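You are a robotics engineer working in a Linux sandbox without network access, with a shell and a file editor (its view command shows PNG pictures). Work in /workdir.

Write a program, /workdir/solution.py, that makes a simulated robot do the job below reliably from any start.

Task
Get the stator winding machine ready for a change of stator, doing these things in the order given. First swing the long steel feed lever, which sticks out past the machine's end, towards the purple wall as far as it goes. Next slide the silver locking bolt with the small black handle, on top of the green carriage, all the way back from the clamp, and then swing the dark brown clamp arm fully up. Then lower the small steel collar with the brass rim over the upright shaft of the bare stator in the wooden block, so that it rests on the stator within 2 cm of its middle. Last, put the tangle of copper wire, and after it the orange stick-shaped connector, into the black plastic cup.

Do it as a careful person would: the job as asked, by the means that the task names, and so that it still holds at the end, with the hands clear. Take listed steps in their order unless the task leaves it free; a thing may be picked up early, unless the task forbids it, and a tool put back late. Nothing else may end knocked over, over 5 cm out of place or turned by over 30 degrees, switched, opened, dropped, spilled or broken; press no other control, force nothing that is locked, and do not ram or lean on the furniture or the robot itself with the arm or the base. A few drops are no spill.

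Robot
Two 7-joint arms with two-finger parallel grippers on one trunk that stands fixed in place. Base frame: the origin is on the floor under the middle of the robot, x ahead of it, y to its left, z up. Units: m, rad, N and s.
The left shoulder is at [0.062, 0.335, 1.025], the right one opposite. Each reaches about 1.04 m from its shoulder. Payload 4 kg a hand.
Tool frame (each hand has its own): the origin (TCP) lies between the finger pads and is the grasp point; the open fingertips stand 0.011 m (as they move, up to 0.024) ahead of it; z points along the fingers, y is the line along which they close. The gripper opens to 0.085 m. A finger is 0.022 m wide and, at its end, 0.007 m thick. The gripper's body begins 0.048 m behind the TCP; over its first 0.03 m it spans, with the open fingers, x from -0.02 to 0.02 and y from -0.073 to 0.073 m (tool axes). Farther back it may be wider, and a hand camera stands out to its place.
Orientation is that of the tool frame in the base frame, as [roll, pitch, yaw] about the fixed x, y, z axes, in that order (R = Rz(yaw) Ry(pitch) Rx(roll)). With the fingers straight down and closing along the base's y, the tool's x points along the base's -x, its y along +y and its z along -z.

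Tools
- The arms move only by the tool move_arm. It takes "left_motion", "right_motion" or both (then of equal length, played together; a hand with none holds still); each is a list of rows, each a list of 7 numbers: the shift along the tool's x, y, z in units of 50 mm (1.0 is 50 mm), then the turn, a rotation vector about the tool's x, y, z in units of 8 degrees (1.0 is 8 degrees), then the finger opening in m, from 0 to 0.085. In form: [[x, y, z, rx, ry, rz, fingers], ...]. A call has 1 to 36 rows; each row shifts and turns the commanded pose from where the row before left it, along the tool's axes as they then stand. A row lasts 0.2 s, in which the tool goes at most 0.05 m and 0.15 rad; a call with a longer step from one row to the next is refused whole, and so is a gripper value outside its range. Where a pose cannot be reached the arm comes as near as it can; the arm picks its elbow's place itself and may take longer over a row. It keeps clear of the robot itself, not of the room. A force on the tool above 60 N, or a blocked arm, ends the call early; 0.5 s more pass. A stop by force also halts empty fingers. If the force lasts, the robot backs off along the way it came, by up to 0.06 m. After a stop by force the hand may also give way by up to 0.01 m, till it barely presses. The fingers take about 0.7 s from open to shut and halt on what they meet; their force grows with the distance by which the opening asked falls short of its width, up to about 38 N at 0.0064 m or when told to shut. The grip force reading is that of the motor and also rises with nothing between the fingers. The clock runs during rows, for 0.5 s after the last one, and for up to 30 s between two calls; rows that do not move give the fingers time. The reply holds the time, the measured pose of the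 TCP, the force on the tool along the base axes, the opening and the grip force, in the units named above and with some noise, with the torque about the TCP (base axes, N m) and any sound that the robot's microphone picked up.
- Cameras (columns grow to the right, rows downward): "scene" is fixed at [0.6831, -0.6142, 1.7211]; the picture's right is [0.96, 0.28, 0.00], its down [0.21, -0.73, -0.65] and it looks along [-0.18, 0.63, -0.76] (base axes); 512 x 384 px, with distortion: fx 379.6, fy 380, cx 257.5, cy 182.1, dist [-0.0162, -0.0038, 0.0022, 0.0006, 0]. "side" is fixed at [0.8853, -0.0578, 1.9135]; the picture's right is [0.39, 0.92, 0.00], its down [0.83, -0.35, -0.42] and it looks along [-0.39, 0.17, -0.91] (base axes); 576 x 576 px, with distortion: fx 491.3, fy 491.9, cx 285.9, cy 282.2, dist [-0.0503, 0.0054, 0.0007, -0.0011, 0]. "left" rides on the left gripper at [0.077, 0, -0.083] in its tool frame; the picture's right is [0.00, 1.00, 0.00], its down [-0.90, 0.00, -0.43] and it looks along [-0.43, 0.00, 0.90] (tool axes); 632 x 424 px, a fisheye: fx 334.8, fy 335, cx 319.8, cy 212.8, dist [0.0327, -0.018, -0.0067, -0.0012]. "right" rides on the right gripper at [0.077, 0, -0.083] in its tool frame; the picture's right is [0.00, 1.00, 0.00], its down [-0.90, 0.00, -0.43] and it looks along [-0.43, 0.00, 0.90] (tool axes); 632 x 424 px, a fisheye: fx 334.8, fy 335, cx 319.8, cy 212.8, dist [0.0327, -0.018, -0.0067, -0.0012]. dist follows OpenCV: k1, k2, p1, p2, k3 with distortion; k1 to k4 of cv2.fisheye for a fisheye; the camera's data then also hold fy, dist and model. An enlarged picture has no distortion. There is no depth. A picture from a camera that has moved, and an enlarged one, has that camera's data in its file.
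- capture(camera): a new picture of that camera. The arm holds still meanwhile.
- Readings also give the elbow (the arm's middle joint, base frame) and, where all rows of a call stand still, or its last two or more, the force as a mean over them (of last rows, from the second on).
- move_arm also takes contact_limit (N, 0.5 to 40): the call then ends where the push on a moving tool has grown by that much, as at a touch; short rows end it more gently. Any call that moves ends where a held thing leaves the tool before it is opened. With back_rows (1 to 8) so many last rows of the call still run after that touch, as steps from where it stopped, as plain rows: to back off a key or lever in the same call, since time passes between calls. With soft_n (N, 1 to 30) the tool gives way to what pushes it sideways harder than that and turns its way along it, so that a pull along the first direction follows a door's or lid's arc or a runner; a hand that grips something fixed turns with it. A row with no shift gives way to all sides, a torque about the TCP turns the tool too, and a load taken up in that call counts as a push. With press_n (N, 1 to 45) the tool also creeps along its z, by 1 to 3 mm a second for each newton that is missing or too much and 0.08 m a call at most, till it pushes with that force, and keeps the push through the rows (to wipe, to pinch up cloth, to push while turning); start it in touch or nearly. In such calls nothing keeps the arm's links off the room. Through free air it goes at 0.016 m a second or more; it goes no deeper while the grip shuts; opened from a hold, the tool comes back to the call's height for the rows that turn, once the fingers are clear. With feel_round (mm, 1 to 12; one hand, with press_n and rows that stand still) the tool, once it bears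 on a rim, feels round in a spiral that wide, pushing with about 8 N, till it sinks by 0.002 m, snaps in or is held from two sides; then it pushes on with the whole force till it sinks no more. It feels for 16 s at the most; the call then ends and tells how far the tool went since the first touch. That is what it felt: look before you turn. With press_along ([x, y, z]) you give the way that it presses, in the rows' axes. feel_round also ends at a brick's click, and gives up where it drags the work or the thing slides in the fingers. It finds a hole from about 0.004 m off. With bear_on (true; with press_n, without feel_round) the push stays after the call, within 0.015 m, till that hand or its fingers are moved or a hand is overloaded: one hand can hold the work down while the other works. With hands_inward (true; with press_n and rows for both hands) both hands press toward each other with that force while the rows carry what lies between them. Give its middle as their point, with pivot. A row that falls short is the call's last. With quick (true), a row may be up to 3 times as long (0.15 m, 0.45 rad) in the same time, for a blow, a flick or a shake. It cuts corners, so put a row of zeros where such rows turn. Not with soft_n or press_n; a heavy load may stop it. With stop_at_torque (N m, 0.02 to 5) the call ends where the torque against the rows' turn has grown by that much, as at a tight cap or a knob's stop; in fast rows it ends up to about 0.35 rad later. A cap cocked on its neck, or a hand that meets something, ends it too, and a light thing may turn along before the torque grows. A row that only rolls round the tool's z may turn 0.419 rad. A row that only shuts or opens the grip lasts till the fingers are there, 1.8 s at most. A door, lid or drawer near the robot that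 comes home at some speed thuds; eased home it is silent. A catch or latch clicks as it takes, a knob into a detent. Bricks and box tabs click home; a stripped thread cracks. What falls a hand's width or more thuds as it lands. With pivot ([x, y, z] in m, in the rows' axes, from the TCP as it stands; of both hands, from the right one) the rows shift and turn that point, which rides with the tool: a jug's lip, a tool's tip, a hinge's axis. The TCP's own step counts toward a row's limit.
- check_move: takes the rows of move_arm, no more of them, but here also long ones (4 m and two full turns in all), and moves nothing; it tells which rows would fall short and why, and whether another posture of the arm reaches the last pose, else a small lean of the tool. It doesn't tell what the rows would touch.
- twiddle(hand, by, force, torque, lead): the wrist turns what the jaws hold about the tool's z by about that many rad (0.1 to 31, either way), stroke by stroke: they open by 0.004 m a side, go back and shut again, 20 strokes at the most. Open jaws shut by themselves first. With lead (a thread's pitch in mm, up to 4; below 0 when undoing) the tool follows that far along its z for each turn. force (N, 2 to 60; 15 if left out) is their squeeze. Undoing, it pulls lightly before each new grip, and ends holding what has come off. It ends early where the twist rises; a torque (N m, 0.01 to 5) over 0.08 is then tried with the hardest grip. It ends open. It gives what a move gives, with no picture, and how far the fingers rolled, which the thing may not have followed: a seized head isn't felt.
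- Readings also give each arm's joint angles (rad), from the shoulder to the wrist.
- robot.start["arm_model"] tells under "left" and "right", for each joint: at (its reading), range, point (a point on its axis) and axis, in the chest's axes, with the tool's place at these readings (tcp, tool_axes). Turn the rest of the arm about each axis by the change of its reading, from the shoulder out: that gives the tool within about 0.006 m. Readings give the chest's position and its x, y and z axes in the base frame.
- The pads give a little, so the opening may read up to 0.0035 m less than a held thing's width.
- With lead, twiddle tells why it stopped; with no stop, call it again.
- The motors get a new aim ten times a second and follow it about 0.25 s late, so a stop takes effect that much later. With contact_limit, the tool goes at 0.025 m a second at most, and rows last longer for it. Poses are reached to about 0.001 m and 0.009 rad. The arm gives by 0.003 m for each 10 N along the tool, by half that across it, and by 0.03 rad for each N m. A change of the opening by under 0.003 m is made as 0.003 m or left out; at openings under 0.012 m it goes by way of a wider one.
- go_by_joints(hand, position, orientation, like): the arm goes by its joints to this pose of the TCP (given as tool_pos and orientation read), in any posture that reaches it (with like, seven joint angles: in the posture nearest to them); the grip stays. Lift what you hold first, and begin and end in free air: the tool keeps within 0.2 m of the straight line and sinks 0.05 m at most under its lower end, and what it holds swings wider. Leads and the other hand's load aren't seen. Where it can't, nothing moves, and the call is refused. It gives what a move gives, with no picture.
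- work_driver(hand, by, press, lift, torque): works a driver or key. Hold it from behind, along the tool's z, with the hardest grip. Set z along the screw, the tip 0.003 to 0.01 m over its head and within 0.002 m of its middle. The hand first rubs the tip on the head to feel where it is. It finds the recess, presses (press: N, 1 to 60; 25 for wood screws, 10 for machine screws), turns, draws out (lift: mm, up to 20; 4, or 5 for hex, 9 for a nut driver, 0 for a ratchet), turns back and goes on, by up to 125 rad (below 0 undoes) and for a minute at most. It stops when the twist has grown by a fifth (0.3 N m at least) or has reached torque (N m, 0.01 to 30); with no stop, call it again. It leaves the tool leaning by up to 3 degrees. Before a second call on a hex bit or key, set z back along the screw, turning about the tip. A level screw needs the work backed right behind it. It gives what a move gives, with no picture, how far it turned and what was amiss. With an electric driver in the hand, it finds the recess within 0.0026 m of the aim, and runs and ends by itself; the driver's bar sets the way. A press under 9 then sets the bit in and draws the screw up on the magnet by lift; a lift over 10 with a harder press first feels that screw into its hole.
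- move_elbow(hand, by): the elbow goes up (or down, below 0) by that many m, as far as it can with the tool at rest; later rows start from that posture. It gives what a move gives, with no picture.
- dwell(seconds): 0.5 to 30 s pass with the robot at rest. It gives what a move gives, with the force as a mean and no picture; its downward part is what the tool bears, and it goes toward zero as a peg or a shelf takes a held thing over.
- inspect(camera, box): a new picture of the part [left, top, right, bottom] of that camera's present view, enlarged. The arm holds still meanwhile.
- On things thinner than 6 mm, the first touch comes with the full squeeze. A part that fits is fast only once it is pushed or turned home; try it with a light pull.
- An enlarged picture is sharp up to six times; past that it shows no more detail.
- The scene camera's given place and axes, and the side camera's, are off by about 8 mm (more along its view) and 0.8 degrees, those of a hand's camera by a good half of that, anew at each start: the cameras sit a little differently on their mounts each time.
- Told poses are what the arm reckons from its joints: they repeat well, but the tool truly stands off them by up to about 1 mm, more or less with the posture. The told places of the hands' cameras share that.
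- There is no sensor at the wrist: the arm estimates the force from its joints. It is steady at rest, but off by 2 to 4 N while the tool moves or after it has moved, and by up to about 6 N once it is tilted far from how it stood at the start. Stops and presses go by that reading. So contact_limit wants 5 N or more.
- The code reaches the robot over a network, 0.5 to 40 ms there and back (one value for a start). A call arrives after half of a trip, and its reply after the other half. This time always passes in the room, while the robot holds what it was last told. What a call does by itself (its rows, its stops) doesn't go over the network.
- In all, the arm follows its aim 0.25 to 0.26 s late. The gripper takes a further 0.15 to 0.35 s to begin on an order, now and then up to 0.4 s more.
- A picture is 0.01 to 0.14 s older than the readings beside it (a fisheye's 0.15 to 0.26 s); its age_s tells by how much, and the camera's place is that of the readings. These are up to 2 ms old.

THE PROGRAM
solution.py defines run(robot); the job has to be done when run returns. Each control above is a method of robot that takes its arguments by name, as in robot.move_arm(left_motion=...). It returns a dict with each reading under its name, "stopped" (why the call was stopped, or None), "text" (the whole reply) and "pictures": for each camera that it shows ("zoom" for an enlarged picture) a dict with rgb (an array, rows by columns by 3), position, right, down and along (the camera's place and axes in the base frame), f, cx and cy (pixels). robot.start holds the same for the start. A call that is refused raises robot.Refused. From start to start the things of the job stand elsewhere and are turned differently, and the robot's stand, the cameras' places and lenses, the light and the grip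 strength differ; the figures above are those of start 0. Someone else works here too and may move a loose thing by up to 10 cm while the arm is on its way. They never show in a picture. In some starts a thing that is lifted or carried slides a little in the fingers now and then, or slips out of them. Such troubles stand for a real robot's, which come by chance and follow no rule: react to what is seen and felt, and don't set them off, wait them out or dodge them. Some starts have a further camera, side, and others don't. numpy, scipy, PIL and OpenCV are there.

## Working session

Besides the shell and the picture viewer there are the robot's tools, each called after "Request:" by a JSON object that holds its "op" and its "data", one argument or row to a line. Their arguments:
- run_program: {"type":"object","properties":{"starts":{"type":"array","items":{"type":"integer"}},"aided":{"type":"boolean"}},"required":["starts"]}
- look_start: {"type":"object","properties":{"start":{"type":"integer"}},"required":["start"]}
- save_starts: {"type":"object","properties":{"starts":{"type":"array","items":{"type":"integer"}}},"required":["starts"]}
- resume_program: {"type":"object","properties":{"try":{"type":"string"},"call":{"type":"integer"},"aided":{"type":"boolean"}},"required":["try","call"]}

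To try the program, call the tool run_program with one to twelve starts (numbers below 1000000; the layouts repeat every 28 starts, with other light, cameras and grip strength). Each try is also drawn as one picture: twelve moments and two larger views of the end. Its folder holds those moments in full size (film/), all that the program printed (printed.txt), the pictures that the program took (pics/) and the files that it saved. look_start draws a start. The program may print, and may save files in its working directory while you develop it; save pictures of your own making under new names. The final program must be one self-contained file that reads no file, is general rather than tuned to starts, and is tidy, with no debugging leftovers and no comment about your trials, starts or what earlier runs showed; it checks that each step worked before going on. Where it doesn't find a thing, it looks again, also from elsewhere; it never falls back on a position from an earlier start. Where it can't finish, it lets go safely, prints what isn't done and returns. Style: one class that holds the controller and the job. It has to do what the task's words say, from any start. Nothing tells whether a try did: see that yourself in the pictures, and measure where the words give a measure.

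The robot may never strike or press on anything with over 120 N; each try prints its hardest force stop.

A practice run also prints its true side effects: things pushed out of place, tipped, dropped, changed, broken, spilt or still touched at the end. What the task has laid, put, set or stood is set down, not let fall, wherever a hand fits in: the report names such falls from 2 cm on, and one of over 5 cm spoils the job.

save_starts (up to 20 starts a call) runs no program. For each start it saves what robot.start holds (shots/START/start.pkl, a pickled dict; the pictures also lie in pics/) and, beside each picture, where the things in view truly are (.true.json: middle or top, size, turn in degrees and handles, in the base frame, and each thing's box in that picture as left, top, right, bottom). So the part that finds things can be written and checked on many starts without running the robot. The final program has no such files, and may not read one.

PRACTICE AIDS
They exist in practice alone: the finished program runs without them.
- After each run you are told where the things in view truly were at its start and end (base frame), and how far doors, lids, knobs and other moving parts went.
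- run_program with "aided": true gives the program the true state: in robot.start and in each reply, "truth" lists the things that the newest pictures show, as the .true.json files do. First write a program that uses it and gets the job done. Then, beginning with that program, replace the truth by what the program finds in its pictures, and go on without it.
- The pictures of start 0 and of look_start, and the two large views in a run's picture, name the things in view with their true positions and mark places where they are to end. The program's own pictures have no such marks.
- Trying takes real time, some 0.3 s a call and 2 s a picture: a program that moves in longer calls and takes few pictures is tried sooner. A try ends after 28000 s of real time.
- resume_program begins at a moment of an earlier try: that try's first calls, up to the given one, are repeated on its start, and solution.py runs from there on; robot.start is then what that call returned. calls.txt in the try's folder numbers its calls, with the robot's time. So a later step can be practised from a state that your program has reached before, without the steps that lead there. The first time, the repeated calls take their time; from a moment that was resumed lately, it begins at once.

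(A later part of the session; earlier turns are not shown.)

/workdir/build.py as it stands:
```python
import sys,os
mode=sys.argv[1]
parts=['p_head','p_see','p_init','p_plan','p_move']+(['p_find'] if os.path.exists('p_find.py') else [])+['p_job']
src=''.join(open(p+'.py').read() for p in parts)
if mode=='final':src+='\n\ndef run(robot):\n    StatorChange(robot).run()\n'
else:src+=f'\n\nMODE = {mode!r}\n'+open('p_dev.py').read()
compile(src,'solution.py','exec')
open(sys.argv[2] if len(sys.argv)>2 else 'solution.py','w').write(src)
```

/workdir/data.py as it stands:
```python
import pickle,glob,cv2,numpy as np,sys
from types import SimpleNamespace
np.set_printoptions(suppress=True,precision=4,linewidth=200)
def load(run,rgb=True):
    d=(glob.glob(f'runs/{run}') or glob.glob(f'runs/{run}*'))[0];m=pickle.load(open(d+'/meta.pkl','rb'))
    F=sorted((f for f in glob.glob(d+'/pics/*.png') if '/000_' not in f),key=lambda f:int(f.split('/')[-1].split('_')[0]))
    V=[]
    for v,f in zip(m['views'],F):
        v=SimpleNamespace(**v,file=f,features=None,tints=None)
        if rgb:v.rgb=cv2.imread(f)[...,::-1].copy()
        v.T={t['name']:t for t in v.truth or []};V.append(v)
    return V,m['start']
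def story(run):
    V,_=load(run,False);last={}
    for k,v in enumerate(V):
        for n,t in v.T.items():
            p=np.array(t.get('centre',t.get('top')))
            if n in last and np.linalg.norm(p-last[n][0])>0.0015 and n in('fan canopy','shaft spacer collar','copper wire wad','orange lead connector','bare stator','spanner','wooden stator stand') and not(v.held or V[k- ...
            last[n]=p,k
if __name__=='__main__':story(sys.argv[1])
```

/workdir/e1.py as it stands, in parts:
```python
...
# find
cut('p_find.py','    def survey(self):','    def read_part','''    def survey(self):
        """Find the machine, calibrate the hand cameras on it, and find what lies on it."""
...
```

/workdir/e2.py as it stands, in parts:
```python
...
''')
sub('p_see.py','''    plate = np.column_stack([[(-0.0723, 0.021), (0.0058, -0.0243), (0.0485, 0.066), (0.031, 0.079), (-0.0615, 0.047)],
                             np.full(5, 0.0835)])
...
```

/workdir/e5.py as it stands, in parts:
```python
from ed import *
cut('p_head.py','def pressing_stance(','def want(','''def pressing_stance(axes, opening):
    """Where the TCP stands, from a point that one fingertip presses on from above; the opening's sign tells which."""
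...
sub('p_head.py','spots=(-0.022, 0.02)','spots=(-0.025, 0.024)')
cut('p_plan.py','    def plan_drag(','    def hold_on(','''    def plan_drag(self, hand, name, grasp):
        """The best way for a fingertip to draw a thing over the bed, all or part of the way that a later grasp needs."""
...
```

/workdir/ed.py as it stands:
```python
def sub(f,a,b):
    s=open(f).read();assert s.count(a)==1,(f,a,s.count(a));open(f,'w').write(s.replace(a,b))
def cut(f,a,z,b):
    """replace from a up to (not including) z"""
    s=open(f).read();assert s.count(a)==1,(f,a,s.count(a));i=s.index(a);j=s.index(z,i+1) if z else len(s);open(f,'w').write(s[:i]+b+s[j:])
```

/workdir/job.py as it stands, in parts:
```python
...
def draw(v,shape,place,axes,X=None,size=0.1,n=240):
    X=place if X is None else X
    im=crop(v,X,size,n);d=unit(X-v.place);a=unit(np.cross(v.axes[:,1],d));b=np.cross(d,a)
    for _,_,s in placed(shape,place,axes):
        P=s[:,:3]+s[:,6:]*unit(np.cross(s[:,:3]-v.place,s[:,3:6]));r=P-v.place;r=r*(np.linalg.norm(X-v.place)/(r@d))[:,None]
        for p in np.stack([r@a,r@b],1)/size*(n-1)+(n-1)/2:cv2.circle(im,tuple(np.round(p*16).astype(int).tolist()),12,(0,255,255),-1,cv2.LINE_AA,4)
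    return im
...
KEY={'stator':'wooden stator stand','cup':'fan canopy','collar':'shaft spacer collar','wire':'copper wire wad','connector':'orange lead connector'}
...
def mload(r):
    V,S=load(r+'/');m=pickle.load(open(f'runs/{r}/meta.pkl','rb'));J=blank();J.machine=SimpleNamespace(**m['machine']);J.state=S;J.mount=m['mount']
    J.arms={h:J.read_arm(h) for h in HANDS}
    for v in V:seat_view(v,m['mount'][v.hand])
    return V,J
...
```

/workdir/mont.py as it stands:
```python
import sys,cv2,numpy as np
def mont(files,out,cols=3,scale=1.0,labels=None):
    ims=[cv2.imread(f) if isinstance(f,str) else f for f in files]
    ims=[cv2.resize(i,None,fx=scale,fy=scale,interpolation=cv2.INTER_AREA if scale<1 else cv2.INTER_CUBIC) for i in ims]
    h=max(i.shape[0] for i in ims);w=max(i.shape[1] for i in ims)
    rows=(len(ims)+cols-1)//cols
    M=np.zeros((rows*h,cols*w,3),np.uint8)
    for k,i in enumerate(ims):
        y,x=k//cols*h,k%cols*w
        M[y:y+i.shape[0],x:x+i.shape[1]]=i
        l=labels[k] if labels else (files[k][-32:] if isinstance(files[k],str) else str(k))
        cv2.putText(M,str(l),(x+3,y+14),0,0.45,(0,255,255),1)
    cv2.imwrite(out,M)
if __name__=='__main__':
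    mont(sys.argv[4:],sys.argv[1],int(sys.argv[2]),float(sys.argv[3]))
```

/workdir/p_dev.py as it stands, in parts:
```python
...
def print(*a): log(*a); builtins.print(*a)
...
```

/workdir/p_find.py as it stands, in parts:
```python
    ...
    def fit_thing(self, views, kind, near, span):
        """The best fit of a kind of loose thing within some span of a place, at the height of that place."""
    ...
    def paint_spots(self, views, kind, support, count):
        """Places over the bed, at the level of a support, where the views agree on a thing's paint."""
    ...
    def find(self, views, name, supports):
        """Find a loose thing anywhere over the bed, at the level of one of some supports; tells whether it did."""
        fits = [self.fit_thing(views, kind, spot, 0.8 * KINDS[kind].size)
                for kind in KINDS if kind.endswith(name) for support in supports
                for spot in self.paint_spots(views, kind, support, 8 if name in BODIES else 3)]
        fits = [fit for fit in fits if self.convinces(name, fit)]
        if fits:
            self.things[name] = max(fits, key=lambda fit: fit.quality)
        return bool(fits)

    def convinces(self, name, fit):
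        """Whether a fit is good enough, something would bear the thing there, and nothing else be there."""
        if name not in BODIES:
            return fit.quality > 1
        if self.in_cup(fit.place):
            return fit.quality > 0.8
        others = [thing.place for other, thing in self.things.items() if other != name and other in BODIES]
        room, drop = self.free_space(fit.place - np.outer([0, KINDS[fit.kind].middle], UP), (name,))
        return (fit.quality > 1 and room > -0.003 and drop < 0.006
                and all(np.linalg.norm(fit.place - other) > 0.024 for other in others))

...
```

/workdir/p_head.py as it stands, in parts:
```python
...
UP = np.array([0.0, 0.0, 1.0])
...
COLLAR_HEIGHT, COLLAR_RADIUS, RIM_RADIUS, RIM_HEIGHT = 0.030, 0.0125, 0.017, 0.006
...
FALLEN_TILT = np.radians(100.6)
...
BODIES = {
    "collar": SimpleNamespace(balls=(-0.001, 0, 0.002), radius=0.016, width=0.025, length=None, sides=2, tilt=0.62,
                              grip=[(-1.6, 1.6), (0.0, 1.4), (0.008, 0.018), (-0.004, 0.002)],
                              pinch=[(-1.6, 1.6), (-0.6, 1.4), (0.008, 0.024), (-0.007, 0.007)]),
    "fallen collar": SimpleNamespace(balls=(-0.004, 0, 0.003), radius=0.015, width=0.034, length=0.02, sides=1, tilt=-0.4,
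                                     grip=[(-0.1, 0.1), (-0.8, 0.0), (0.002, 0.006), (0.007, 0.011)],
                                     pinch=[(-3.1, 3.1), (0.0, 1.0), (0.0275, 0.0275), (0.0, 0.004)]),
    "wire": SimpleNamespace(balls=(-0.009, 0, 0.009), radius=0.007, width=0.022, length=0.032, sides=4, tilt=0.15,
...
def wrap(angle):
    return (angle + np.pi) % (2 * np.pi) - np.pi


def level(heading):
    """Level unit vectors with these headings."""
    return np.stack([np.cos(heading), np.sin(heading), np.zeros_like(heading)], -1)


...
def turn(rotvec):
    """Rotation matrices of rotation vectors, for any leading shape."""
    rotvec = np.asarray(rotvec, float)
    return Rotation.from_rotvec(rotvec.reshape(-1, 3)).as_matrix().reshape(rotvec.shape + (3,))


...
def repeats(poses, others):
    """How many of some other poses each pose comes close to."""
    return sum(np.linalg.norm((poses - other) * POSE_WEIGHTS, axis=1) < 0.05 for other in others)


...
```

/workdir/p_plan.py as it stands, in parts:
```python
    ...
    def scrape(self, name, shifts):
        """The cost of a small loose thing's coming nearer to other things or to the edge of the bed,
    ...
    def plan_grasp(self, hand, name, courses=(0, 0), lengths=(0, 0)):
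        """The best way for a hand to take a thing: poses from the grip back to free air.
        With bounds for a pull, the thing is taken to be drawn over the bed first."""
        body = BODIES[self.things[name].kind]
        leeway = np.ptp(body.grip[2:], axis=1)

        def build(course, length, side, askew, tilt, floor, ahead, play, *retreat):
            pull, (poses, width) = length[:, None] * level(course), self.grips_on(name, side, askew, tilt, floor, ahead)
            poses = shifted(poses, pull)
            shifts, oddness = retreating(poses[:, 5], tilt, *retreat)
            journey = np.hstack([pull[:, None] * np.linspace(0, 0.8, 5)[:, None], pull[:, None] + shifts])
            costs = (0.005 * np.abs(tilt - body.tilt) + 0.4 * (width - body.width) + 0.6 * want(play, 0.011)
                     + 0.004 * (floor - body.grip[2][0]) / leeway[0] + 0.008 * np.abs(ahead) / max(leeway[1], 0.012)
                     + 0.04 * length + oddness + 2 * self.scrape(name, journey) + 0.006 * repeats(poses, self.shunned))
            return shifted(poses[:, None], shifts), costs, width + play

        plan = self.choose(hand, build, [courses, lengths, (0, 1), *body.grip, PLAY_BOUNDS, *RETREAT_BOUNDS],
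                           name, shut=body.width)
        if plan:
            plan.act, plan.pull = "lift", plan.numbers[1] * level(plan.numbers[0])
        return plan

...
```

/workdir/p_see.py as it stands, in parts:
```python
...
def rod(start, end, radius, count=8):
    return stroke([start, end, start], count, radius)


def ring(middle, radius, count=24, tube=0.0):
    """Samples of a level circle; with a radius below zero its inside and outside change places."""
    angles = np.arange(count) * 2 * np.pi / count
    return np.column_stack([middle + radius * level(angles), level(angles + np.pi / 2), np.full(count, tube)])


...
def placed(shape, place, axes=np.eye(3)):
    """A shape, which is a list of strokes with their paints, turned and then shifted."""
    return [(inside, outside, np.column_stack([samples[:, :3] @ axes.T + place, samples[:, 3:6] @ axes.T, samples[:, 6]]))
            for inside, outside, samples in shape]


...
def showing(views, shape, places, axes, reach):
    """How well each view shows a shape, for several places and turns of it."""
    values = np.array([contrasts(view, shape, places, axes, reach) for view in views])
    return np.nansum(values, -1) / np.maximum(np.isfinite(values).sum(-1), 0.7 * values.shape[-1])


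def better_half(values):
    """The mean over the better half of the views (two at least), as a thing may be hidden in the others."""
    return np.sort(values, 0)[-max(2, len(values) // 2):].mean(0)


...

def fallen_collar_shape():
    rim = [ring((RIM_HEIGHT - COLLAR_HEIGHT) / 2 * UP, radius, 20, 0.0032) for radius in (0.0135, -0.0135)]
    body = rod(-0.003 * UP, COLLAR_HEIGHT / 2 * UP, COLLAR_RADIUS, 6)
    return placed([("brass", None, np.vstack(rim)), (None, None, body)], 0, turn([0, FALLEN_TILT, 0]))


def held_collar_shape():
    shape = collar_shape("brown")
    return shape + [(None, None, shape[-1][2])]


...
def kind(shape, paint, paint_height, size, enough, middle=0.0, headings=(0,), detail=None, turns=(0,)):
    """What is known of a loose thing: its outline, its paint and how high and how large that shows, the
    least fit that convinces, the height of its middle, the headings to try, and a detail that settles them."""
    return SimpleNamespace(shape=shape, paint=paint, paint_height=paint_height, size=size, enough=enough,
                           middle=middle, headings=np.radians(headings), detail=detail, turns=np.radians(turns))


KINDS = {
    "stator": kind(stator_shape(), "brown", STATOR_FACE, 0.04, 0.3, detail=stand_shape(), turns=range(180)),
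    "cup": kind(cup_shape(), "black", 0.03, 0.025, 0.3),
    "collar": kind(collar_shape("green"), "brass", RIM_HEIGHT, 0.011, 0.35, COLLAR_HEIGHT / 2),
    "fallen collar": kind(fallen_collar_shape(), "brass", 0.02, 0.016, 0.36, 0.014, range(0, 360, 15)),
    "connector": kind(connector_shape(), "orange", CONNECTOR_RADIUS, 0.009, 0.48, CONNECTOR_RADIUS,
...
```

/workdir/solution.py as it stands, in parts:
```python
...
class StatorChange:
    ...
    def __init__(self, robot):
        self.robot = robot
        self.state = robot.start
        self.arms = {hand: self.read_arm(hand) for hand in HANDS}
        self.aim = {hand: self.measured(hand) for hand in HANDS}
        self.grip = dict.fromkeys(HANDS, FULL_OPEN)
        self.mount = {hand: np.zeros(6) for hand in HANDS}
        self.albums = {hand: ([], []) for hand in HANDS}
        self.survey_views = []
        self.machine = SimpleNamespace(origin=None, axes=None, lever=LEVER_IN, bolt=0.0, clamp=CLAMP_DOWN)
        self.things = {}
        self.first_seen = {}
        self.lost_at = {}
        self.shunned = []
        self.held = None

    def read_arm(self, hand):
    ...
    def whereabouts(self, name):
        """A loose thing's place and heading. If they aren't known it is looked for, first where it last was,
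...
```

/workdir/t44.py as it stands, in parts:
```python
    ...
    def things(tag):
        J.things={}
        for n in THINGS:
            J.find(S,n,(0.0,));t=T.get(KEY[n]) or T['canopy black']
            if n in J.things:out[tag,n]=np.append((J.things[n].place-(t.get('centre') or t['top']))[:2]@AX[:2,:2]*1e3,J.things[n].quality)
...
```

```bash
cd /workdir && python3 - <<'E'
from ed import *
cut('p_see.py','def fallen_collar_shape():','def held_collar_shape','''def fallen_rim_shape():
    rim = [ring(0 * UP, radius, 20, 0.0032) for radius in (0.0135, -0.0135)]
    return placed([("brass", None, np.vstack(rim))], 0, turn([0, FALLEN_TILT, 0]))


def fallen_body_shape():
    top = (COLLAR_HEIGHT - RIM_HEIGHT / 2) * UP
    outline = np.vstack([rod(0.01 * UP, top, COLLAR_RADIUS, 8), ring(top, COLLAR_RADIUS, 16)])
    return placed([(None, None, outline), (None, "green", outline)], 0, turn([0, FALLEN_TILT, 0]))


''')
sub('p_see.py','''kind(fallen_collar_shape(), "brass", 0.02, 0.016, 0.36, 0.014, range(0, 360, 15)),''','''kind(fallen_rim_shape(), "brass", RIM_RADIUS, 0.012, 0.4, RIM_RADIUS,
                          range(0, 360, 15), fallen_body_shape(), (0, 180)),''')
E
cat > t51.py <<'E'
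from job import *
import time
ims=[]
for r in('041_start61','037_start61'):
    V,J=mload(r);J.things={n:SimpleNamespace(kind=n,place=np.array(p),heading=np.radians(h)) for n,p,h in(('stator',[0.611,0.031,0.85],45),('cup',[0.699,0.155,0.85],0))}
    W=[v for v in V if 'whereabouts:collar' in v.tag];out=[]
    for k in range(0,min(len(W)-3,70 if r<'040' else 999),7 if r>'040' else 8):
        vs=W[k:k+(7 if r>'040' else 4)];T=[t for v in vs for t in v.truth or [] if t['name']==KEY['collar']]
        if not T:continue
        h=np.radians(T[0]['yaw']+90);X=np.array(T[0]['centre'])-0.012*level(h)
        F=[J.fit_thing(vs,'fallen collar',s,0.8*KINDS['fallen collar'].size) for s in J.paint_spots(vs,'fallen collar',0,4)];F.sort(key=lambda f:-f.quality);f=F[0]
        d=[better_half(showing(vs,[p],np.tile(f.place,(2,1)),turn((f.heading+np.array([0,np.pi]))[:,None]*UP),2)).round(2).tolist() for p in fallen_body_shape()]
        print(k,((f.place-X)*1e3).round()[:2].tolist(),'dh',round(np.degrees(wrap(f.heading-h))),'q',[round(float(f.quality),2) for f in F[:3]],d)
        if r>'040' and k in(14,35,49):ims+=[draw(v,fallen_rim_shape()+fallen_body_shape(),f.place,turn(f.heading*UP),X,0.08,160) for v in vs[1:]]
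mont(ims,'v/a.png',6)
E
OMP_NUM_THREADS=1 timeout 400 python3 t51.py
```

```text
0 [3.0, -2.0] dh -3 q [1.06, 0.75, 0.69] [[0.5, 0.17], [0.16, 0.03]]
7 [2.0, -3.0] dh -7 q [0.86, 0.8, 0.59] [[0.41, 0.22], [0.09, 0.04]]
14 [1.0, -2.0] dh 6 q [1.38, 0.91, 0.47] [[0.48, 0.19], [0.07, 0.01]]
21 [4.0, -5.0] dh 8 q [1.13, 0.82, 0.72] [[0.31, 0.16], [0.15, 0.03]]
28 [6.0, -4.0] dh -4 q [1.19, 0.96, 0.75] [[0.37, 0.27], [0.15, 0.07]]
35 [6.0, -3.0] dh -1 q [1.31, 1.04, 0.76] [[0.32, 0.26], [0.19, 0.07]]
42 [5.0, -3.0] dh -5 q [1.18, 0.83, 0.82] [[0.37, 0.26], [0.11, 0.07]]
49 [6.0, -2.0] dh -3 q [1.31, 0.85, 0.8] [[0.35, 0.26], [0.15, 0.07]]
56 [5.0, -2.0] dh -2 q [1.29, 0.84, 0.79] [[0.37, 0.26], [0.17, 0.05]]
63 [5.0, -3.0] dh -2 q [1.33, 0.84, 0.82] [[0.36, 0.25], [0.17, 0.05]]
70 [6.0, -3.0] dh -3 q [1.29, 0.83, 0.82] [[0.36, 0.25], [0.13, 0.06]]
77 [5.0, -3.0] dh -1 q [1.32, 0.86, 0.81] [[0.35, 0.24], [0.18, 0.05]]
84 [6.0, -3.0] dh 0 q [1.55, 0.87, 0.33] [[0.38, 0.24], [0.19, 0.03]]
91 [6.0, -4.0] dh -2 q [1.32, 0.91, 0.42] [[0.38, 0.24], [0.15, 0.03]]
0 [3.0, -1.0] dh -6 q [1.11, 0.91, 0.73] [[0.5, 0.27], [0.06, 0.04]]
8 [4.0, -1.0] dh -6 q [1.19, 0.94, 0.82] [[0.5, 0.29], [0.1, 0.04]]
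16 [1.0, 3.0] dh -4 q [0.84, 0.83, 0.76] [[0.44, 0.31], [0.01, 0.03]]
24 [6.0, 6.0] dh -3 q [0.84, 0.62, 0.29] [[0.52, 0.22], [0.12, -0.01]]
```

View /workdir/v/a.png

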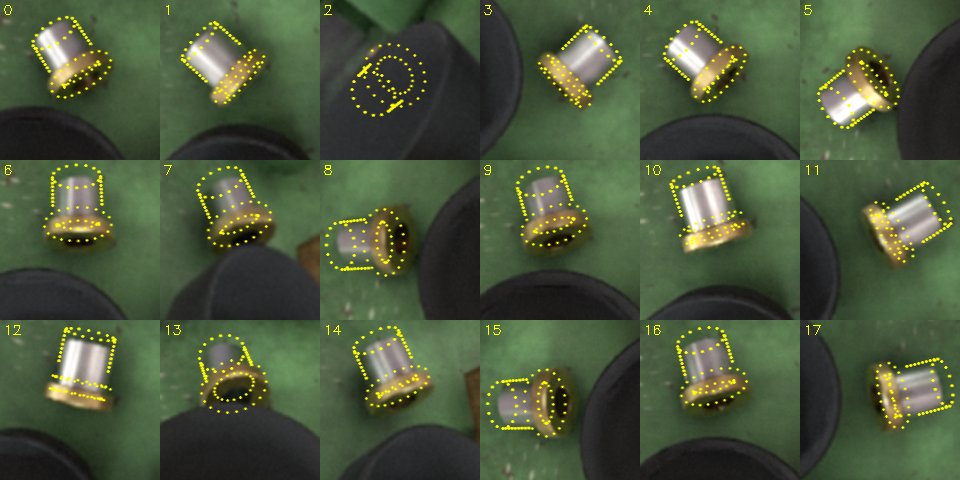

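```bash
cd /workdir && python3 - <<'E'
from ed import *
cut('p_see.py','def fallen_rim_shape():','def held_collar_shape','''def fallen_body_shape():
    top = (COLLAR_HEIGHT - RIM_HEIGHT / 2) * UP
    outline = np.vstack([rod(0.01 * UP, top, COLLAR_RADIUS, 6), ring(top, COLLAR_RADIUS, 8)])
    return placed([(None, None, outline), (None, "green", outline)], 0, turn([0, FALLEN_TILT, 0]))


def fallen_collar_shape():
    rim = np.vstack([ring(0 * UP, radius, 20, 0.0032) for radius in (0.0135, -0.0135)])
    return placed([("brass", None, rim)], 0, turn([0, FALLEN_TILT, 0])) + fallen_body_shape()[:1]


''')
sub('p_see.py','kind(fallen_rim_shape(), "brass", RIM_RADIUS, 0.012, 0.4, RIM_RADIUS,','kind(fallen_collar_shape(), "brass", RIM_RADIUS, 0.012, 0.36, RIM_RADIUS,')
sub('p_head.py','balls=(-0.004, 0, 0.003), radius=0.015','balls=(0.003, 0.009, 0.012), radius=0.015')
sub('p_head.py','(0.002, 0.006), (0.007, 0.011)]','(0.002, 0.006), (0.018, 0.021)]')
sub('p_head.py','(0.0275, 0.0275), (0.0, 0.004)]','(0.0275, 0.0275), (0.011, 0.014)]')
sub('p_plan.py','''        leeway = np.ptp(body.grip[2:], axis=1)
''','''        leeway, best_ahead = np.ptp(body.grip[2:], axis=1), np.clip(0, *body.grip[3])
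''')
sub('p_plan.py','''                     + 0.004 * (floor - body.grip[2][0]) / leeway[0] + 0.008 * np.abs(ahead) / max(leeway[1], 0.012)
                     + 0.04 * length + oddness + 2 * self.scrape(name, journey) + 0.006 * repeats(poses, self.shunned))
''','''                     + 0.004 * (floor - body.grip[2][0]) / leeway[0] + 0.04 * length + oddness
                     + 0.008 * np.abs(ahead - best_ahead) / max(leeway[1], 0.012)
                     + 2 * self.scrape(name, journey) + 0.006 * repeats(poses, self.shunned))
''')
cut('p_find.py','        fits = [self.fit_thing(views, kind, spot, 0.8','    def convinces','''        for kind in filter(lambda kind: kind.endswith(name), KINDS):
            fits = [self.fit_thing(views, kind, spot, 0.8 * KINDS[kind].size) for support in supports
                    for spot in self.paint_spots(views, kind, support, 8 if name in BODIES else 3)]
            fits = [fit for fit in fits if self.convinces(name, fit)]
            if fits:
                self.things[name] = max(fits, key=lambda fit: fit.quality)
                return True
        return False

''')
E
sed -i 's/fallen_rim_shape()+fallen_body_shape()/fallen_collar_shape()/; s/for k in range(0,min/for k in range(0,min/' t51.py; OMP_NUM_THREADS=1 timeout 300 python3 t51.py; grep -n "collar" runs/037_start70/log.txt | head -20 | cut -c1-200;  grep -n -B3 -A3 "grasp collar" runs/037_start70/log.txt | cut -c1-200; grep "find \(cup\|stator\|wire\)" runs/037_start70/log.txt | head -3
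```

```text
0 [3.0, -2.0] dh 1 q [1.33, 0.77, 0.7] [[0.53, 0.17], [0.14, 0.04]]
7 [-0.0, -4.0] dh 16 q [1.19, 0.71, 0.71] [[0.54, 0.14], [0.13, -0.0]]
14 [1.0, -1.0] dh 6 q [1.5, 0.86, 0.74] [[0.49, 0.2], [0.11, -0.0]]
21 [-0.0, -2.0] dh 5 q [1.27, 0.84, 0.72] [[0.53, 0.15], [0.06, 0.0]]
28 [3.0, -0.0] dh -6 q [1.37, 0.82, 0.75] [[0.51, 0.2], [0.17, 0.03]]
35 [2.0, -0.0] dh -4 q [1.36, 0.88, 0.82] [[0.53, 0.23], [0.18, 0.02]]
42 [2.0, -0.0] dh -5 q [1.33, 0.83, 0.8] [[0.51, 0.22], [0.1, 0.03]]
49 [6.0, -3.0] dh -3 q [1.21, 0.82, 0.81] [[0.37, 0.25], [0.17, 0.07]]
56 [5.0, -3.0] dh -5 q [1.1, 0.84, 0.8] [[0.38, 0.25], [0.13, 0.07]]
63 [5.0, -3.0] dh -2 q [1.21, 0.89, 0.76] [[0.38, 0.24], [0.2, 0.05]]
70 [6.0, -3.0] dh -4 q [1.16, 0.86, 0.85] [[0.4, 0.25], [0.16, 0.07]]
77 [5.0, -3.0] dh -2 q [1.21, 0.88, 0.82] [[0.38, 0.24], [0.2, 0.07]]
84 [6.0, -3.0] dh -1 q [1.41, 0.74, 0.56] [[0.41, 0.24], [0.21, 0.04]]
91 [6.0, -3.0] dh -1 q [1.24, 0.74, 0.56] [[0.36, 0.23], [0.2, 0.03]]
0 [4.0, -1.0] dh -6 q [1.36, 0.87, 0.79] [[0.51, 0.3], [0.06, 0.07]]
8 [4.0, -1.0] dh -4 q [1.42, 0.78, 0.77] [[0.53, 0.3], [0.14, 0.06]]
16 [1.0, 3.0] dh -1 q [1.02, 0.8, 0.76] [[0.47, 0.34], [0.01, 0.03]]
24 [-2.0, -2.0] dh 7 q [1.14, 0.72, 0.69] [[0.63, 0.18], [0.07, 0.02]]
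29:* find collar True <c[0.6547 0.1594 0.865 ] h0 q1.72> TRUE [0.653, 0.159, 0.865] yaw-45.0 tilt0 err[1.7 0.4 0. ] 
85:* plan_take collar <left [0.649, 0.162, 0.891, 0.439, -0.183, -0.395] o0.036 gap7.0 c5.1 lift [0. 0. 0.]>   
88:  [90] snap 18 left ['watch:collar', 'take:collar', 'fit_collar']
89:* fit_thing collar <c[0.6525 0.1581 0.865 ] h0 q2.17>   
90:* confirm collar True  TRUE [0.653, 0.159, 0.865] yaw-45.0 tilt0 err[-0.5 -0.9  0. ] 
91:* watch collar True   
94:  [94] snap 19 left ['watch:collar', 'take:collar', 'fit_collar']
95:* fit_thing collar <c[0.6525 0.1581 0.865 ] h0 q2.10>   
96:* confirm collar True  TRUE [0.653, 0.159, 0.865] yaw-45.0 tilt0 err[-0.5 -0.9  0. ] 
97:* watch collar True   
100:* grasp collar None   
103:* take collar True   
105:  [101] snap 20 left ['sight_shaft', 'seat_collar', 'fit_collar']
107:  [104] snap 21 left ['sight_shaft', 'seat_collar', 'fit_collar']
120:* thread_collar  True   
124:* seat_collar  True   
126:  [118] snap 22 left ['look', 'collar_is_on', 'fit_collar']
128:  [121] snap 23 left ['look', 'collar_is_on', 'fit_collar']
130:* collar_is_on  True   
97-* watch collar True   
98-  [95] t230 l n2 [0.6467, 0.1606, 0.8906] F[0.3, 0.7, 1.1] o0.0357 g0.0 q[0.2, 0.6, -0.1, 1.7, 0.0, 0.4, 0.1]   
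99-  [96] t232 l n3 [0.6466, 0.1606, 0.8906] F[0.4, 1.1, 1.5] o0.0232 g38.1 q[0.2, 0.6, -0.1, 1.7, 0.0, 0.4, 0.1]   
100:* grasp collar None   
101-  [97] t233 l n7 [0.6344, 0.1634, 0.9751] F[0.4, -0.6, -2.3] o0.0232 g39.1 q[0.1, 0.5, -0.2, 1.6, 0.0, 0.6, 0.1]   
102-* holding  True   
103-* take collar True   
* find stator True <s[0.502  0.0629 0.85  ] h45 q1.54> TRUE [0.501, 0.063, 0.9] yaw45.0 tilt0 err[  1.   -0.1 -50. ] 
* find cup True <c[0.5899 0.1863 0.85  ] h0 q2.12> TRUE [0.59, 0.187, 0.87] yaw-45.0 tilt0 err[ -0.1  -0.7 -20. ] 
* find wire True <w[0.6447 0.2742 0.8555] h129 q1.58> TRUE [0.643, 0.275, 0.855] yaw-45.0 tilt0 err[ 1.7 -0.8  0.5] 
```

```bash
cd /workdir && python3 res.py 037_start70 "home = job.first_seen['collar'] = job.lost_at['collar'] = np.array([0.653, 0.159, 0.865]); job.grip['left'] = 0; P = pose_of(np.array([0.665, 0.17, 0.885]), leaning(np.arange(0.8, 2.0, 0.1), -0.55)); p = P[np.argmax(np.minimum(job.clearance(P, 0.025), 0.01) + np.minimum(job.reach('left', P), 0))]; log(p); job.move('left', [shifted(job.aim['left'], 0.08 * UP), shifted(p, 0.17 * UP)]); job.move('left', [shifted(p, -0.01 * UP)], contact_limit=8); job.fingers('left', 0.05); job.move('left', [shifted(p, 0.15 * UP)]); job.fit_collar()"; python3 - <<'E'
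s=open('/workdir/solution.py').read()
s=s.replace('''        self.shunned = []
        for _ in range(14):
            self.whereabouts("stator")''','''        self.shunned = []
        for _ in range(4):
            self.whereabouts("stator")''')
open('/workdir/solution.py','w').write(s)
E
```

```text
(no output)
```

Request:
{"op": "resume_program", "data": {
  "try": "037_start70",
  "call": 98,
  "aided": true
}}

```text
start 70: the program ran to its end; ended at 619 s after 155 calls; force stops 0; side effects: shaft collar tipped; shaft collar was dropped, not set down; shaft spacer collar was let fall 13 cm into its place; picture: runs/042_start70/film.png
truly, at the start (base frame, m): feed lever middle [0.529, -0.107, 0.932], turned to 56.0 degrees (shut 0.0, open 56.0); clamp locking bolt middle [0.805, 0.23, 1.04], slid to 0.055 (shut 0.0, open 0.055); shaft clamp middle [0.843, 0.279, 1.025], turned to -0.0 degrees (shut 0.0, open 115.0); shaft spacer collar middle [0.653, 0.159, 0.865], turned -45.0 degrees; bare stator middle [0.501, 0.063, 0.981], turned -45.0 degrees; copper wire wad middle [0.643, 0.275, 0.855], turned -45.0 degrees; canopy black top [0.59, 0.187, 0.854], turned -45.0 degrees; orange lead connector middle [0.538, -0.096, 0.856], turned -45.0 degrees; wooden stator stand middle [0.501, 0.063, 0.9], turned 45.0 degrees; fan canopy middle [0.59, 0.187, 0.87], turned -45.0 degrees
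truly, at the end (base frame, m): feed lever middle [0.602, -0.193, 0.932], turned to 0.1 degrees (shut 0.0, open 56.0); clamp locking bolt middle [0.717, 0.142, 1.04], slid to 0.0 (shut 0.0, open 0.055); shaft clamp middle [0.757, 0.193, 1.045], turned to 115.0 degrees (shut 0.0, open 115.0); shaft spacer collar middle [0.628, 0.066, 0.864], turned -55.0 degrees; bare stator middle [0.501, 0.063, 0.981], turned -45.0 degrees; copper wire wad middle [0.643, 0.275, 0.855], turned -45.0 degrees; canopy black top [0.59, 0.187, 0.854], turned -45.0 degrees; orange lead connector middle [0.538, -0.096, 0.856], turned -45.0 degrees
truly, parts that move: feed lever turns from 0 (shut) to 56 (open) degrees: 56 at the start, -0 to 56 on the way, 0.1 at the end; clamp locking bolt slides from 0 (shut) to 55 (open) mm: 55 at the start, -0 to 55 on the way, 0 at the end; shaft clamp turns from 0 (shut) to 115 (open) degrees: -0 at the start, -0 to 115 on the way, 115 at the end; stator slide slides from 0 (shut) to 70 (open) mm: 70 at the start, -0 to 70 on the way, 0.1 at the end; winding flyer turns from 0 (shut) to 360 (open) degrees: 0 at the start, 0 to 0 on the way, 0 at the end
origin [ 0.6485 -0.0817  0.85  ]
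Traceback (most recent call last):
  File "solution.py", line 1716, in run
    home = job.first_seen['collar'] = job.lost_at['collar'] = np.array([0.653, 0.159, 0.865]); job.grip['left'] = 0; P = pose_of(np.array([0.665, 0.17, 0.885]), leaning(np.arange(0.8, 2.0, 0.1), -0.55)); p = P[np.argmax(np.minimum(job.clearance(P, 0.025), 0.01) + np.minimum(job.reach('left', P), 0))]; log(p); job.move('left', [shifted(job.aim['left'], 0.08 * UP), shifted(p, 0.17 * UP)]); job.move('left', [shifted(p, -0.01 * UP)], contact_limit=8); job.fingers('left', 0.05); job.move('left', [shifted(p, 0.15 * UP)]); job.fit_collar()
                                                                                                                                                                                                                                                                                                                                                                                                                                                                                                                                          ~~~~~~~~~~~~~~^^
  File "solution.py", line 1553, in fit_collar
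    raise RuntimeError("the collar doesn't go onto the shaft")
RuntimeError: the collar doesn't go onto the shaft
```

```bash
cd /workdir; cut -c1-200 runs/042_start70/log.txt | grep -v 'fit_thing\|watch\|snap' | head -120
```

```text
[ 0.665   0.17    0.885  -0.0935 -0.542   1.4   ]
  [1] t240 l n23 [0.6639, 0.1702, 1.0554] F[-0.4, 0.5, -0.4] o0.0232 g38.6 q[0.0, 0.8, 0.0, 0.7, -0.6, 1.7, -1.4]   
  [2] t242 l n6 [0.6632, 0.1688, 1.0139] F[-1.7, 0.9, -0.8] o0.0232 g38.5 q[0.0, 0.8, 0.0, 0.8, -0.6, 1.6, -1.4] stopped in row 2 (left hand): the force on the tool changed by as much as w  
  [3] t244 l n3 [0.6631, 0.1683, 1.0143] F[-3.0, -0.1, 0.2] o0.0502 g0.0 q[0.0, 0.8, 0.0, 0.8, -0.6, 1.6, -1.4]  thud 
  [4] t245 l n1 [0.6657, 0.1714, 1.0349] F[0.7, 1.2, -2.0] o0.0505 g0.1 q[0.0, 0.9, 0.0, 0.7, -0.6, 1.7, -1.4]   
  [5] t247 l n10 [0.5566, 0.1171, 1.0611] F[1.9, 1.0, -0.3] o0.0505 g0.0 q[0.9, 0.4, 0.4, 1.5, 0.4, 1.1, -2.1]   
  [8] t253 l n22 [0.5901, 0.2647, 0.9597] F[0.0, 2.0, 0.8] o0.0505 g0.1 q[-0.8, 0.7, -0.7, 1.8, -0.7, 0.7, 1.0]   
  [11] t257 l n10 [0.5951, 0.2204, 0.995] F[0.4, 1.7, -0.5] o0.0505 g0.0 q[-0.4, 0.4, -0.5, 1.7, -0.2, 0.7, 0.9]   
  [14] t261 l n13 [0.5649, 0.301, 1.0115] F[0.8, 1.3, -1.0] o0.0505 g0.0 q[-1.1, 0.8, -1.2, 1.8, -0.2, 0.7, 2.3]   
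* find collar True <f[0.6195 0.0613 0.867 ] h33 q1.38> TRUE [0.629, 0.067, 0.864] yaw-55.0 tilt101 err[-9.5 -5.7  3. ] 
  [17] t266 l n7 [0.6146, 0.1461, 1.0001] F[-0.8, 1.4, -0.2] o0.0505 g0.1 q[-0.3, 0.7, -0.7, 1.2, -0.1, 1.1, 1.3]   
  [20] t270 l n10 [0.6049, 0.1829, 0.964] F[0.0, 1.7, -0.2] o0.0505 g0.1 q[-0.5, 0.8, -0.7, 1.4, -0.5, 1.0, 0.9]   
  [23] t275 l n13 [0.5971, 0.0846, 1.0195] F[0.1, 1.5, 0.5] o0.0505 g0.0 q[0.3, 0.6, -0.2, 1.1, 0.0, 1.3, -0.3]   
* find collar True <f[0.6181 0.0621 0.867 ] h28 q1.48> TRUE [0.629, 0.067, 0.864] yaw-55.0 tilt101 err[-10.9  -4.9   3. ] 
* plan_take collar <left [0.631, 0.079, 0.899, -0.202, -0.979, -1.774] o0.000 gap6.9 c51.7 slide [0.0188 0.0816 0.    ]>   
  [26] t308 l n3 [0.597, 0.0846, 1.0199] F[0.1, 1.7, 0.2] o0.0285 g0.1 q[0.3, 0.6, -0.2, 1.1, 0.0, 1.3, -0.3]   
  [27] t312 l n19 [0.6387, 0.1075, 0.9795] F[-0.4, 1.0, -0.6] o0.0285 g0.0 q[-0.4, 1.1, -0.9, 1.0, -0.2, 1.3, 1.7]   
* confirm collar True  TRUE [0.629, 0.067, 0.864] yaw-55.0 tilt101 err[-11.9  -3.9   3. ] 
  [30] t315 l n3 [0.6386, 0.1076, 0.9797] F[-0.4, 1.1, -0.7] o0.0 g31.1 q[-0.4, 1.1, -0.9, 1.0, -0.2, 1.3, 1.7]   
  [31] t318 l n2 [0.6321, 0.0916, 0.9263] F[0.5, 0.8, 0.2] o0.0 g31.2 q[-0.4, 1.2, -0.9, 1.1, -0.2, 1.2, 1.7]   
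  [34] t320 l n2 [0.63, 0.0811, 0.9025] F[0.1, 3.6, 4.5] o0.0 g31.5 q[-0.4, 1.2, -0.9, 1.1, -0.2, 1.1, 1.8]   
  [35] t322 l n1 [0.63, 0.0812, 0.9026] F[-0.4, 1.8, 0.5] o0.0 g31.2 q[-0.4, 1.2, -0.9, 1.1, -0.2, 1.1, 1.8] stopped in row 1 (left hand): the force on the tool changed by as much as w  
  [36] t326 l n21 [0.6486, 0.1628, 0.9017] F[0.7, -0.8, -1.2] o0.0 g31.3 q[-0.4, 1.2, -0.9, 1.0, -0.2, 1.3, 1.8]   
  [37] t327 l n3 [0.6487, 0.163, 0.9016] F[0.6, -0.8, -1.4] o0.0 g31.9 q[-0.4, 1.2, -0.9, 1.0, -0.2, 1.3, 1.8]   
* slide  None   
  [38] t330 l n8 [0.6564, 0.1904, 0.9791] F[-0.5, 0.9, -3.0] o0.0 g32.1 q[-0.4, 1.2, -0.9, 0.8, -0.2, 1.5, 1.7]   
* take collar False   
  [39] t331 l n7 [0.5851, 0.2571, 0.9595] F[0.2, 1.1, -1.0] o0.0 g31.7 q[-1.0, 0.9, -1.1, 1.8, -0.1, 0.6, 2.2]   
  [42] t335 l n10 [0.6473, 0.3418, 0.9678] F[-0.2, 0.9, -1.0] o0.0 g31.3 q[-0.7, 1.3, -0.9, 0.8, -0.2, 1.6, 1.8]   
  [45] t339 l n14 [0.6145, 0.226, 0.9955] F[0.7, 1.9, -1.2] o0.0 g30.9 q[-0.4, 0.6, -0.5, 1.3, -0.2, 1.1, 0.6]   
  [48] t343 l n12 [0.5853, 0.0495, 1.0594] F[-0.3, 1.2, 0.4] o0.0 g31.3 q[0.8, 0.7, 0.0, 0.8, 0.5, 1.6, -0.8]   
* find collar True <f[0.6202 0.0609 0.867 ] h36 q1.21> TRUE [0.629, 0.067, 0.864] yaw-55.0 tilt101 err[-8.8 -6.1  3. ] 
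  [51] t350 l n17 [0.604, 0.0344, 1.0212] F[-0.2, 0.7, 0.5] o0.0 g31.1 q[0.7, 0.8, 0.2, 0.8, 0.0, 1.5, -2.2]   
  [54] t357 l n27 [0.5745, 0.1754, 0.9648] F[1.0, 2.4, 0.4] o0.0 g30.9 q[-0.7, 0.7, -0.8, 1.8, -0.6, 0.6, 0.9]   
  [57] t361 l n12 [0.6154, 0.1339, 0.9505] F[-0.9, 2.8, 0.5] o0.0 g30.8 q[-0.3, 0.8, -0.8, 1.3, 0.0, 1.0, 1.3]   
* find collar True <f[0.6189 0.0615 0.867 ] h30 q1.23> TRUE [0.629, 0.067, 0.864] yaw-55.0 tilt101 err[-10.1  -5.5   3. ] 
* plan_take collar <left [0.631, 0.078, 0.901, -0.109, -0.861, -1.697] o0.000 gap5.3 c51.3 slide [0.011  0.0725 0.    ]>   
  [60] t394 l n3 [0.6158, 0.1343, 0.9507] F[-0.7, 2.3, -0.3] o0.0281 g0.1 q[-0.3, 0.8, -0.8, 1.3, 0.0, 1.0, 1.3]   
  [61] t395 l n5 [0.637, 0.1154, 0.9734] F[0.2, 3.4, -1.7] o0.0281 g0.1 q[-0.4, 1.0, -0.9, 1.1, -0.1, 1.2, 1.6]   
* confirm collar True  TRUE [0.629, 0.067, 0.864] yaw-55.0 tilt101 err[-10.1  -5.7   3. ] 
  [64] t398 l n3 [0.6369, 0.1153, 0.9734] F[0.2, 3.2, -1.8] o0.0 g31.4 q[-0.4, 1.0, -0.9, 1.1, -0.1, 1.2, 1.6]   
  [65] t401 l n2 [0.6329, 0.1001, 0.9196] F[0.2, 2.5, 0.5] o0.0 g31.4 q[-0.4, 1.1, -0.9, 1.2, -0.1, 1.1, 1.6]   
  [68] t403 l n2 [0.6317, 0.0777, 0.9004] F[0.8, 2.4, 1.0] o0.0 g31.4 q[-0.4, 1.1, -0.9, 1.2, -0.1, 1.0, 1.6]   
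  [69] t404 l n1 [0.6324, 0.078, 0.8995] F[-0.4, 2.6, 1.4] o0.0 g31.2 q[-0.4, 1.1, -0.9, 1.2, -0.1, 1.0, 1.6] stopped in row 1 (left hand): the force on the tool changed by as much as w  
  [70] t409 l n19 [0.6421, 0.1508, 0.8998] F[-0.4, 0.6, -0.5] o0.0 g30.7 q[-0.5, 1.2, -0.9, 1.1, -0.1, 1.1, 1.7]   
  [71] t410 l n3 [0.6423, 0.1509, 0.8999] F[-0.4, 0.6, -0.4] o0.0 g31.1 q[-0.5, 1.2, -0.9, 1.1, -0.1, 1.1, 1.7]   
* slide  None   
  [72] t412 l n8 [0.6466, 0.1879, 0.9734] F[-0.9, 1.2, -1.8] o0.0 g30.9 q[-0.5, 1.1, -0.9, 1.0, -0.1, 1.3, 1.6]   
* take collar False   
  [73] t415 l n10 [0.6364, 0.2781, 0.9246] F[0.7, 0.3, -1.5] o0.0 g31.4 q[-0.7, 1.2, -0.8, 1.0, -0.3, 1.4, 1.1]   
  [76] t418 l n9 [0.5758, 0.198, 0.9945] F[0.4, 2.1, -0.6] o0.0 g31.2 q[-0.4, 0.4, -0.7, 1.7, -0.1, 0.7, 0.8]   
  [79] t421 l n6 [0.6335, 0.1672, 1.084] F[-0.3, 2.1, -0.1] o0.0 g32.0 q[0.1, 0.7, -0.4, 0.8, 0.1, 1.6, 0.2]   
  [82] t427 l n24 [0.6095, 0.1077, 1.0162] F[0.5, 1.9, 0.3] o0.0 g30.8 q[0.6, 0.7, 0.2, 1.0, 0.0, 1.4, -2.0]   
* find collar False  TRUE [0.629, 0.067, 0.864] yaw-55.0 tilt101 
* find collar False  TRUE [0.629, 0.067, 0.864] yaw-55.0 tilt101 
  [85] t447 l n13 [0.4844, 0.4892, 1.2038] F[0.1, -0.3, -0.5] o0.0 g31.5 q[-0.3, 0.2, 0.1, 1.1, -0.0, 1.7, 0.0]   
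  [86] t451 r n20 [0.5259, 0.1537, 1.0602] F[2.3, 0.4, 1.4] o0.0502 g0.1 q[0.8, 0.8, -0.5, 0.9, 0.8, 1.4, -0.5]   
  [89] t454 r n8 [0.6037, 0.1118, 1.0159] F[1.2, 1.3, 1.8] o0.0502 g0.1 q[0.5, 1.0, -0.6, 0.5, 0.5, 1.6, -0.1]   
  [92] t457 r n5 [0.638, 0.0528, 0.9966] F[1.2, 1.9, 2.3] o0.0502 g0.0 q[0.1, 1.0, -0.9, 0.7, 0.3, 1.4, 0.2]   
  [95] t462 r n18 [0.6498, 0.0522, 0.9947] F[1.6, -0.4, 2.8] o0.0502 g0.0 q[0.1, 1.1, -1.2, 0.6, 0.5, 1.5, 1.9]   
* find collar True <f[0.619  0.0608 0.867 ] h29 q1.38> TRUE [0.629, 0.067, 0.864] yaw-55.0 tilt101 err[-10.   -6.2   3. ] 
  [98] t468 r n3 [0.6313, -0.0208, 1.0006] F[-0.1, 1.4, 1.0] o0.0502 g0.1 q[-0.1, 1.0, -1.2, 0.9, 0.5, 1.3, 1.8]   
  [101] t471 r n9 [0.6282, -0.0233, 0.9996] F[1.9, 0.4, -0.4] o0.0502 g0.0 q[-0.1, 1.0, -1.0, 1.0, 0.3, 1.3, 1.1]   
  [104] t476 r n18 [0.5945, 0.0403, 1.0213] F[1.4, -1.0, 1.3] o0.0502 g0.0 q[0.4, 0.8, -0.5, 0.8, 0.3, 1.4, -0.7]   
* find collar True <f[0.6192 0.0608 0.867 ] h27 q1.33> TRUE [0.629, 0.067, 0.864] yaw-55.0 tilt101 err[-9.8 -6.2  3. ] 
* plan_take collar <left [0.629, 0.077, 0.9, -0.011, -0.932, -1.582] o0.000 gap3.9 c49.5 slide [-0.0007  0.061   0.    ]>   
  [107] t511 r n14 [0.5108, -0.3753, 1.2035] F[1.9, 1.2, 2.6] o0.0502 g0.0 q[-0.4, 0.3, -0.4, 1.1, 0.1, 1.7, -0.1]   
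  [108] t512 l n3 [0.4843, 0.4896, 1.2035] F[-0.1, 0.8, 0.3] o0.0281 g0.0 q[-0.3, 0.2, 0.1, 1.1, -0.0, 1.7, 0.0]   
  [109] t518 l n24 [0.6301, 0.0983, 0.982] F[-0.3, 2.9, 0.0] o0.0281 g0.0 q[-0.3, 0.9, -0.6, 1.3, -0.6, 1.1, 1.8]   
* confirm collar True  TRUE [0.629, 0.067, 0.864] yaw-55.0 tilt101 err[-10.8  -6.    3. ] 
  [112] t521 l n3 [0.63, 0.098, 0.9822] F[-0.3, 2.7, -0.2] o0.0 g31.3 q[-0.3, 0.9, -0.6, 1.3, -0.6, 1.1, 1.8]   
  [113] t523 l n2 [0.6282, 0.0855, 0.9289] F[0.2, 1.2, 2.1] o0.0 g31.8 q[-0.3, 0.9, -0.6, 1.3, -0.6, 1.0, 1.9]   
  [116] t526 l n2 [0.6292, 0.0775, 0.9035] F[-0.1, 3.4, 5.9] o0.0 g31.9 q[-0.3, 1.0, -0.6, 1.4, -0.6, 0.9, 1.9]   
  [117] t527 l n1 [0.6297, 0.0767, 0.9036] F[-0.3, 2.9, -0.3] o0.0 g31.7 q[-0.3, 1.0, -0.6, 1.3, -0.6, 0.9, 1.9] stopped in row 1 (left hand): the force on the tool changed by as much as w  
  [118] t531 l n16 [0.6274, 0.139, 0.9024] F[0.9, -0.1, -0.2] o0.0 g31.4 q[-0.4, 1.0, -0.6, 1.3, -0.5, 1.0, 1.9]   
  [119] t532 l n3 [0.6275, 0.1388, 0.9027] F[0.8, -0.1, -0.1] o0.0 g31.9 q[-0.4, 1.0, -0.6, 1.3, -0.5, 1.0, 1.9]   
* slide  None   
  [120] t534 l n7 [0.6264, 0.1596, 0.9823] F[0.7, 0.5, -2.0] o0.0 g30.7 q[-0.4, 0.9, -0.6, 1.3, -0.5, 1.2, 1.8]   
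* take collar False   
  [121] t536 l n6 [0.6408, 0.3389, 0.9135] F[-0.7, -0.1, -1.9] o0.0 g30.7 q[-0.6, 1.4, -0.7, 0.7, -0.6, 1.8, 2.0]   
  [124] t540 l n14 [0.565, 0.1879, 0.9938] F[-0.2, 1.9, -0.9] o0.0 g31.1 q[-0.2, 0.4, -0.3, 1.8, -0.4, 0.7, 1.1]   
  [127] t545 l n16 [0.5634, 0.0311, 1.0614] F[-0.9, 0.8, -1.3] o0.0 g31.4 q[0.9, 0.7, 0.4, 0.9, 0.3, 1.6, -0.7]   
  [130] t550 l n18 [0.6042, 0.0932, 1.0152] F[-0.9, -0.3, 0.3] o0.0 g31.2 q[0.8, 0.7, 0.6, 1.0, -0.2, 1.5, -2.1]   
* find collar True <f[0.5838 0.0933 0.867 ] h46 q1.06> TRUE [0.629, 0.066, 0.864] yaw-55.0 tilt101 err[-45.2  27.3   3. ] 
  [133] t558 l n27 [0.5658, 0.2152, 0.9648] F[-0.7, 0.4, -0.4] o0.0 g31.2 q[-0.4, 0.7, -0.3, 1.6, -0.8, 1.1, 1.2]   
  [136] t561 l n4 [0.6, 0.2154, 0.9638] F[-1.1, 1.5, -0.3] o0.0 g32.0 q[-0.3, 0.9, -0.3, 1.2, -0.6, 1.4, 1.2]   
  [139] t564 l n9 [0.6057, 0.217, 0.9635] F[0.6, 1.6, -1.0] o0.0 g31.2 q[-0.4, 0.9, -0.5, 1.2, -0.5, 1.4, 2.0]   
* find collar True <f[0.6183 0.0623 0.867 ] h30 q1.16> TRUE [0.629, 0.066, 0.864] yaw-55.0 tilt101 err[-10.7  -3.7   3. ] 
* plan_take collar <left [0.63, 0.076, 0.902, -0.061, -0.704, -1.657] o0.000 gap4.1 c54.8 slide [-0.0031  0.0629  0.    ]>   
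  [142] t597 l n3 [0.6056, 0.2167, 0.9632] F[0.6, 1.9, -1.1] o0.0281 g0.1 q[-0.4, 0.9, -0.5, 1.2, -0.5, 1.4, 2.0]   
  [143] t598 l n3 [0.6333, 0.1214, 0.9726] F[0.9, 1.5, -0.2] o0.0281 g0.1 q[-0.2, 0.8, -0.4, 1.1, -0.4, 1.2, 1.7]   
* confirm collar True  TRUE [0.629, 0.066, 0.864] yaw-55.0 tilt101 err[-11.9  -2.7   3. ] 
  [146] t601 l n3 [0.6333, 0.1222, 0.9726] F[0.9, 1.8, -0.1] o0.0 g30.9 q[-0.2, 0.8, -0.4, 1.1, -0.4, 1.2, 1.7]   
  [147] t603 l n2 [0.6297, 0.0966, 0.9244] F[0.3, 3.5, 0.8] o0.0 g31.1 q[-0.2, 0.9, -0.4, 1.2, -0.4, 1.1, 1.7]   
  [150] t606 l n2 [0.6292, 0.0778, 0.902] F[0.6, 1.2, 0.9] o0.0 g31.2 q[-0.1, 0.9, -0.4, 1.2, -0.4, 1.0, 1.7]   
  [151] t607 l n1 [0.6299, 0.0775, 0.9005] F[0.1, 2.0, 1.0] o0.0 g31.5 q[-0.1, 0.9, -0.4, 1.2, -0.4, 1.0, 1.7] stopped in row 1 (left hand): the force on the tool changed by as much as w  
  [152] t611 l n16 [0.627, 0.1407, 0.9005] F[0.3, -0.4, -0.4] o0.0 g31.1 q[-0.2, 0.9, -0.4, 1.3, -0.4, 1.1, 1.8]   
  [153] t612 l n3 [0.6268, 0.1403, 0.9004] F[0.4, -0.4, -0.5] o0.0 g31.0 q[-0.2, 0.9, -0.4, 1.3, -0.4, 1.1, 1.8]   
* slide  None   
  [154] t614 l n7 [0.6287, 0.1867, 0.9722] F[0.2, 0.3, -1.9] o0.0 g30.8 q[-0.3, 0.8, -0.4, 1.2, -0.4, 1.3, 1.8]   
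* take collar False   
Traceback (most recent call last):
  File "solution.py", line 1716, in run
    home = job.first_seen['collar'] = job.lost_at['collar'] = np.array([0.653, 0.159, 0.865]); job.grip['left'] = 0; P = pose_of(np.array([0.665, 0.17, 0.885]), leaning(np.arange(0.8, 2.0, 0.1), -0.55
                                                                                                                                                                                                        
  File "solution.py", line 1553, in fit_collar
    raise RuntimeError("the collar doesn't go onto the shaft")
RuntimeError: the collar doesn't go onto the shaft

  [155] t619 l n24 [0.4856, 0.49, 1.2044] F[0.8, -0.1, -1.2] o0.0 g30.9 q[-0.2, 0.2, 0.2, 1.1, -0.1, 1.7, 0.1]   
cpu 227.518645161
```

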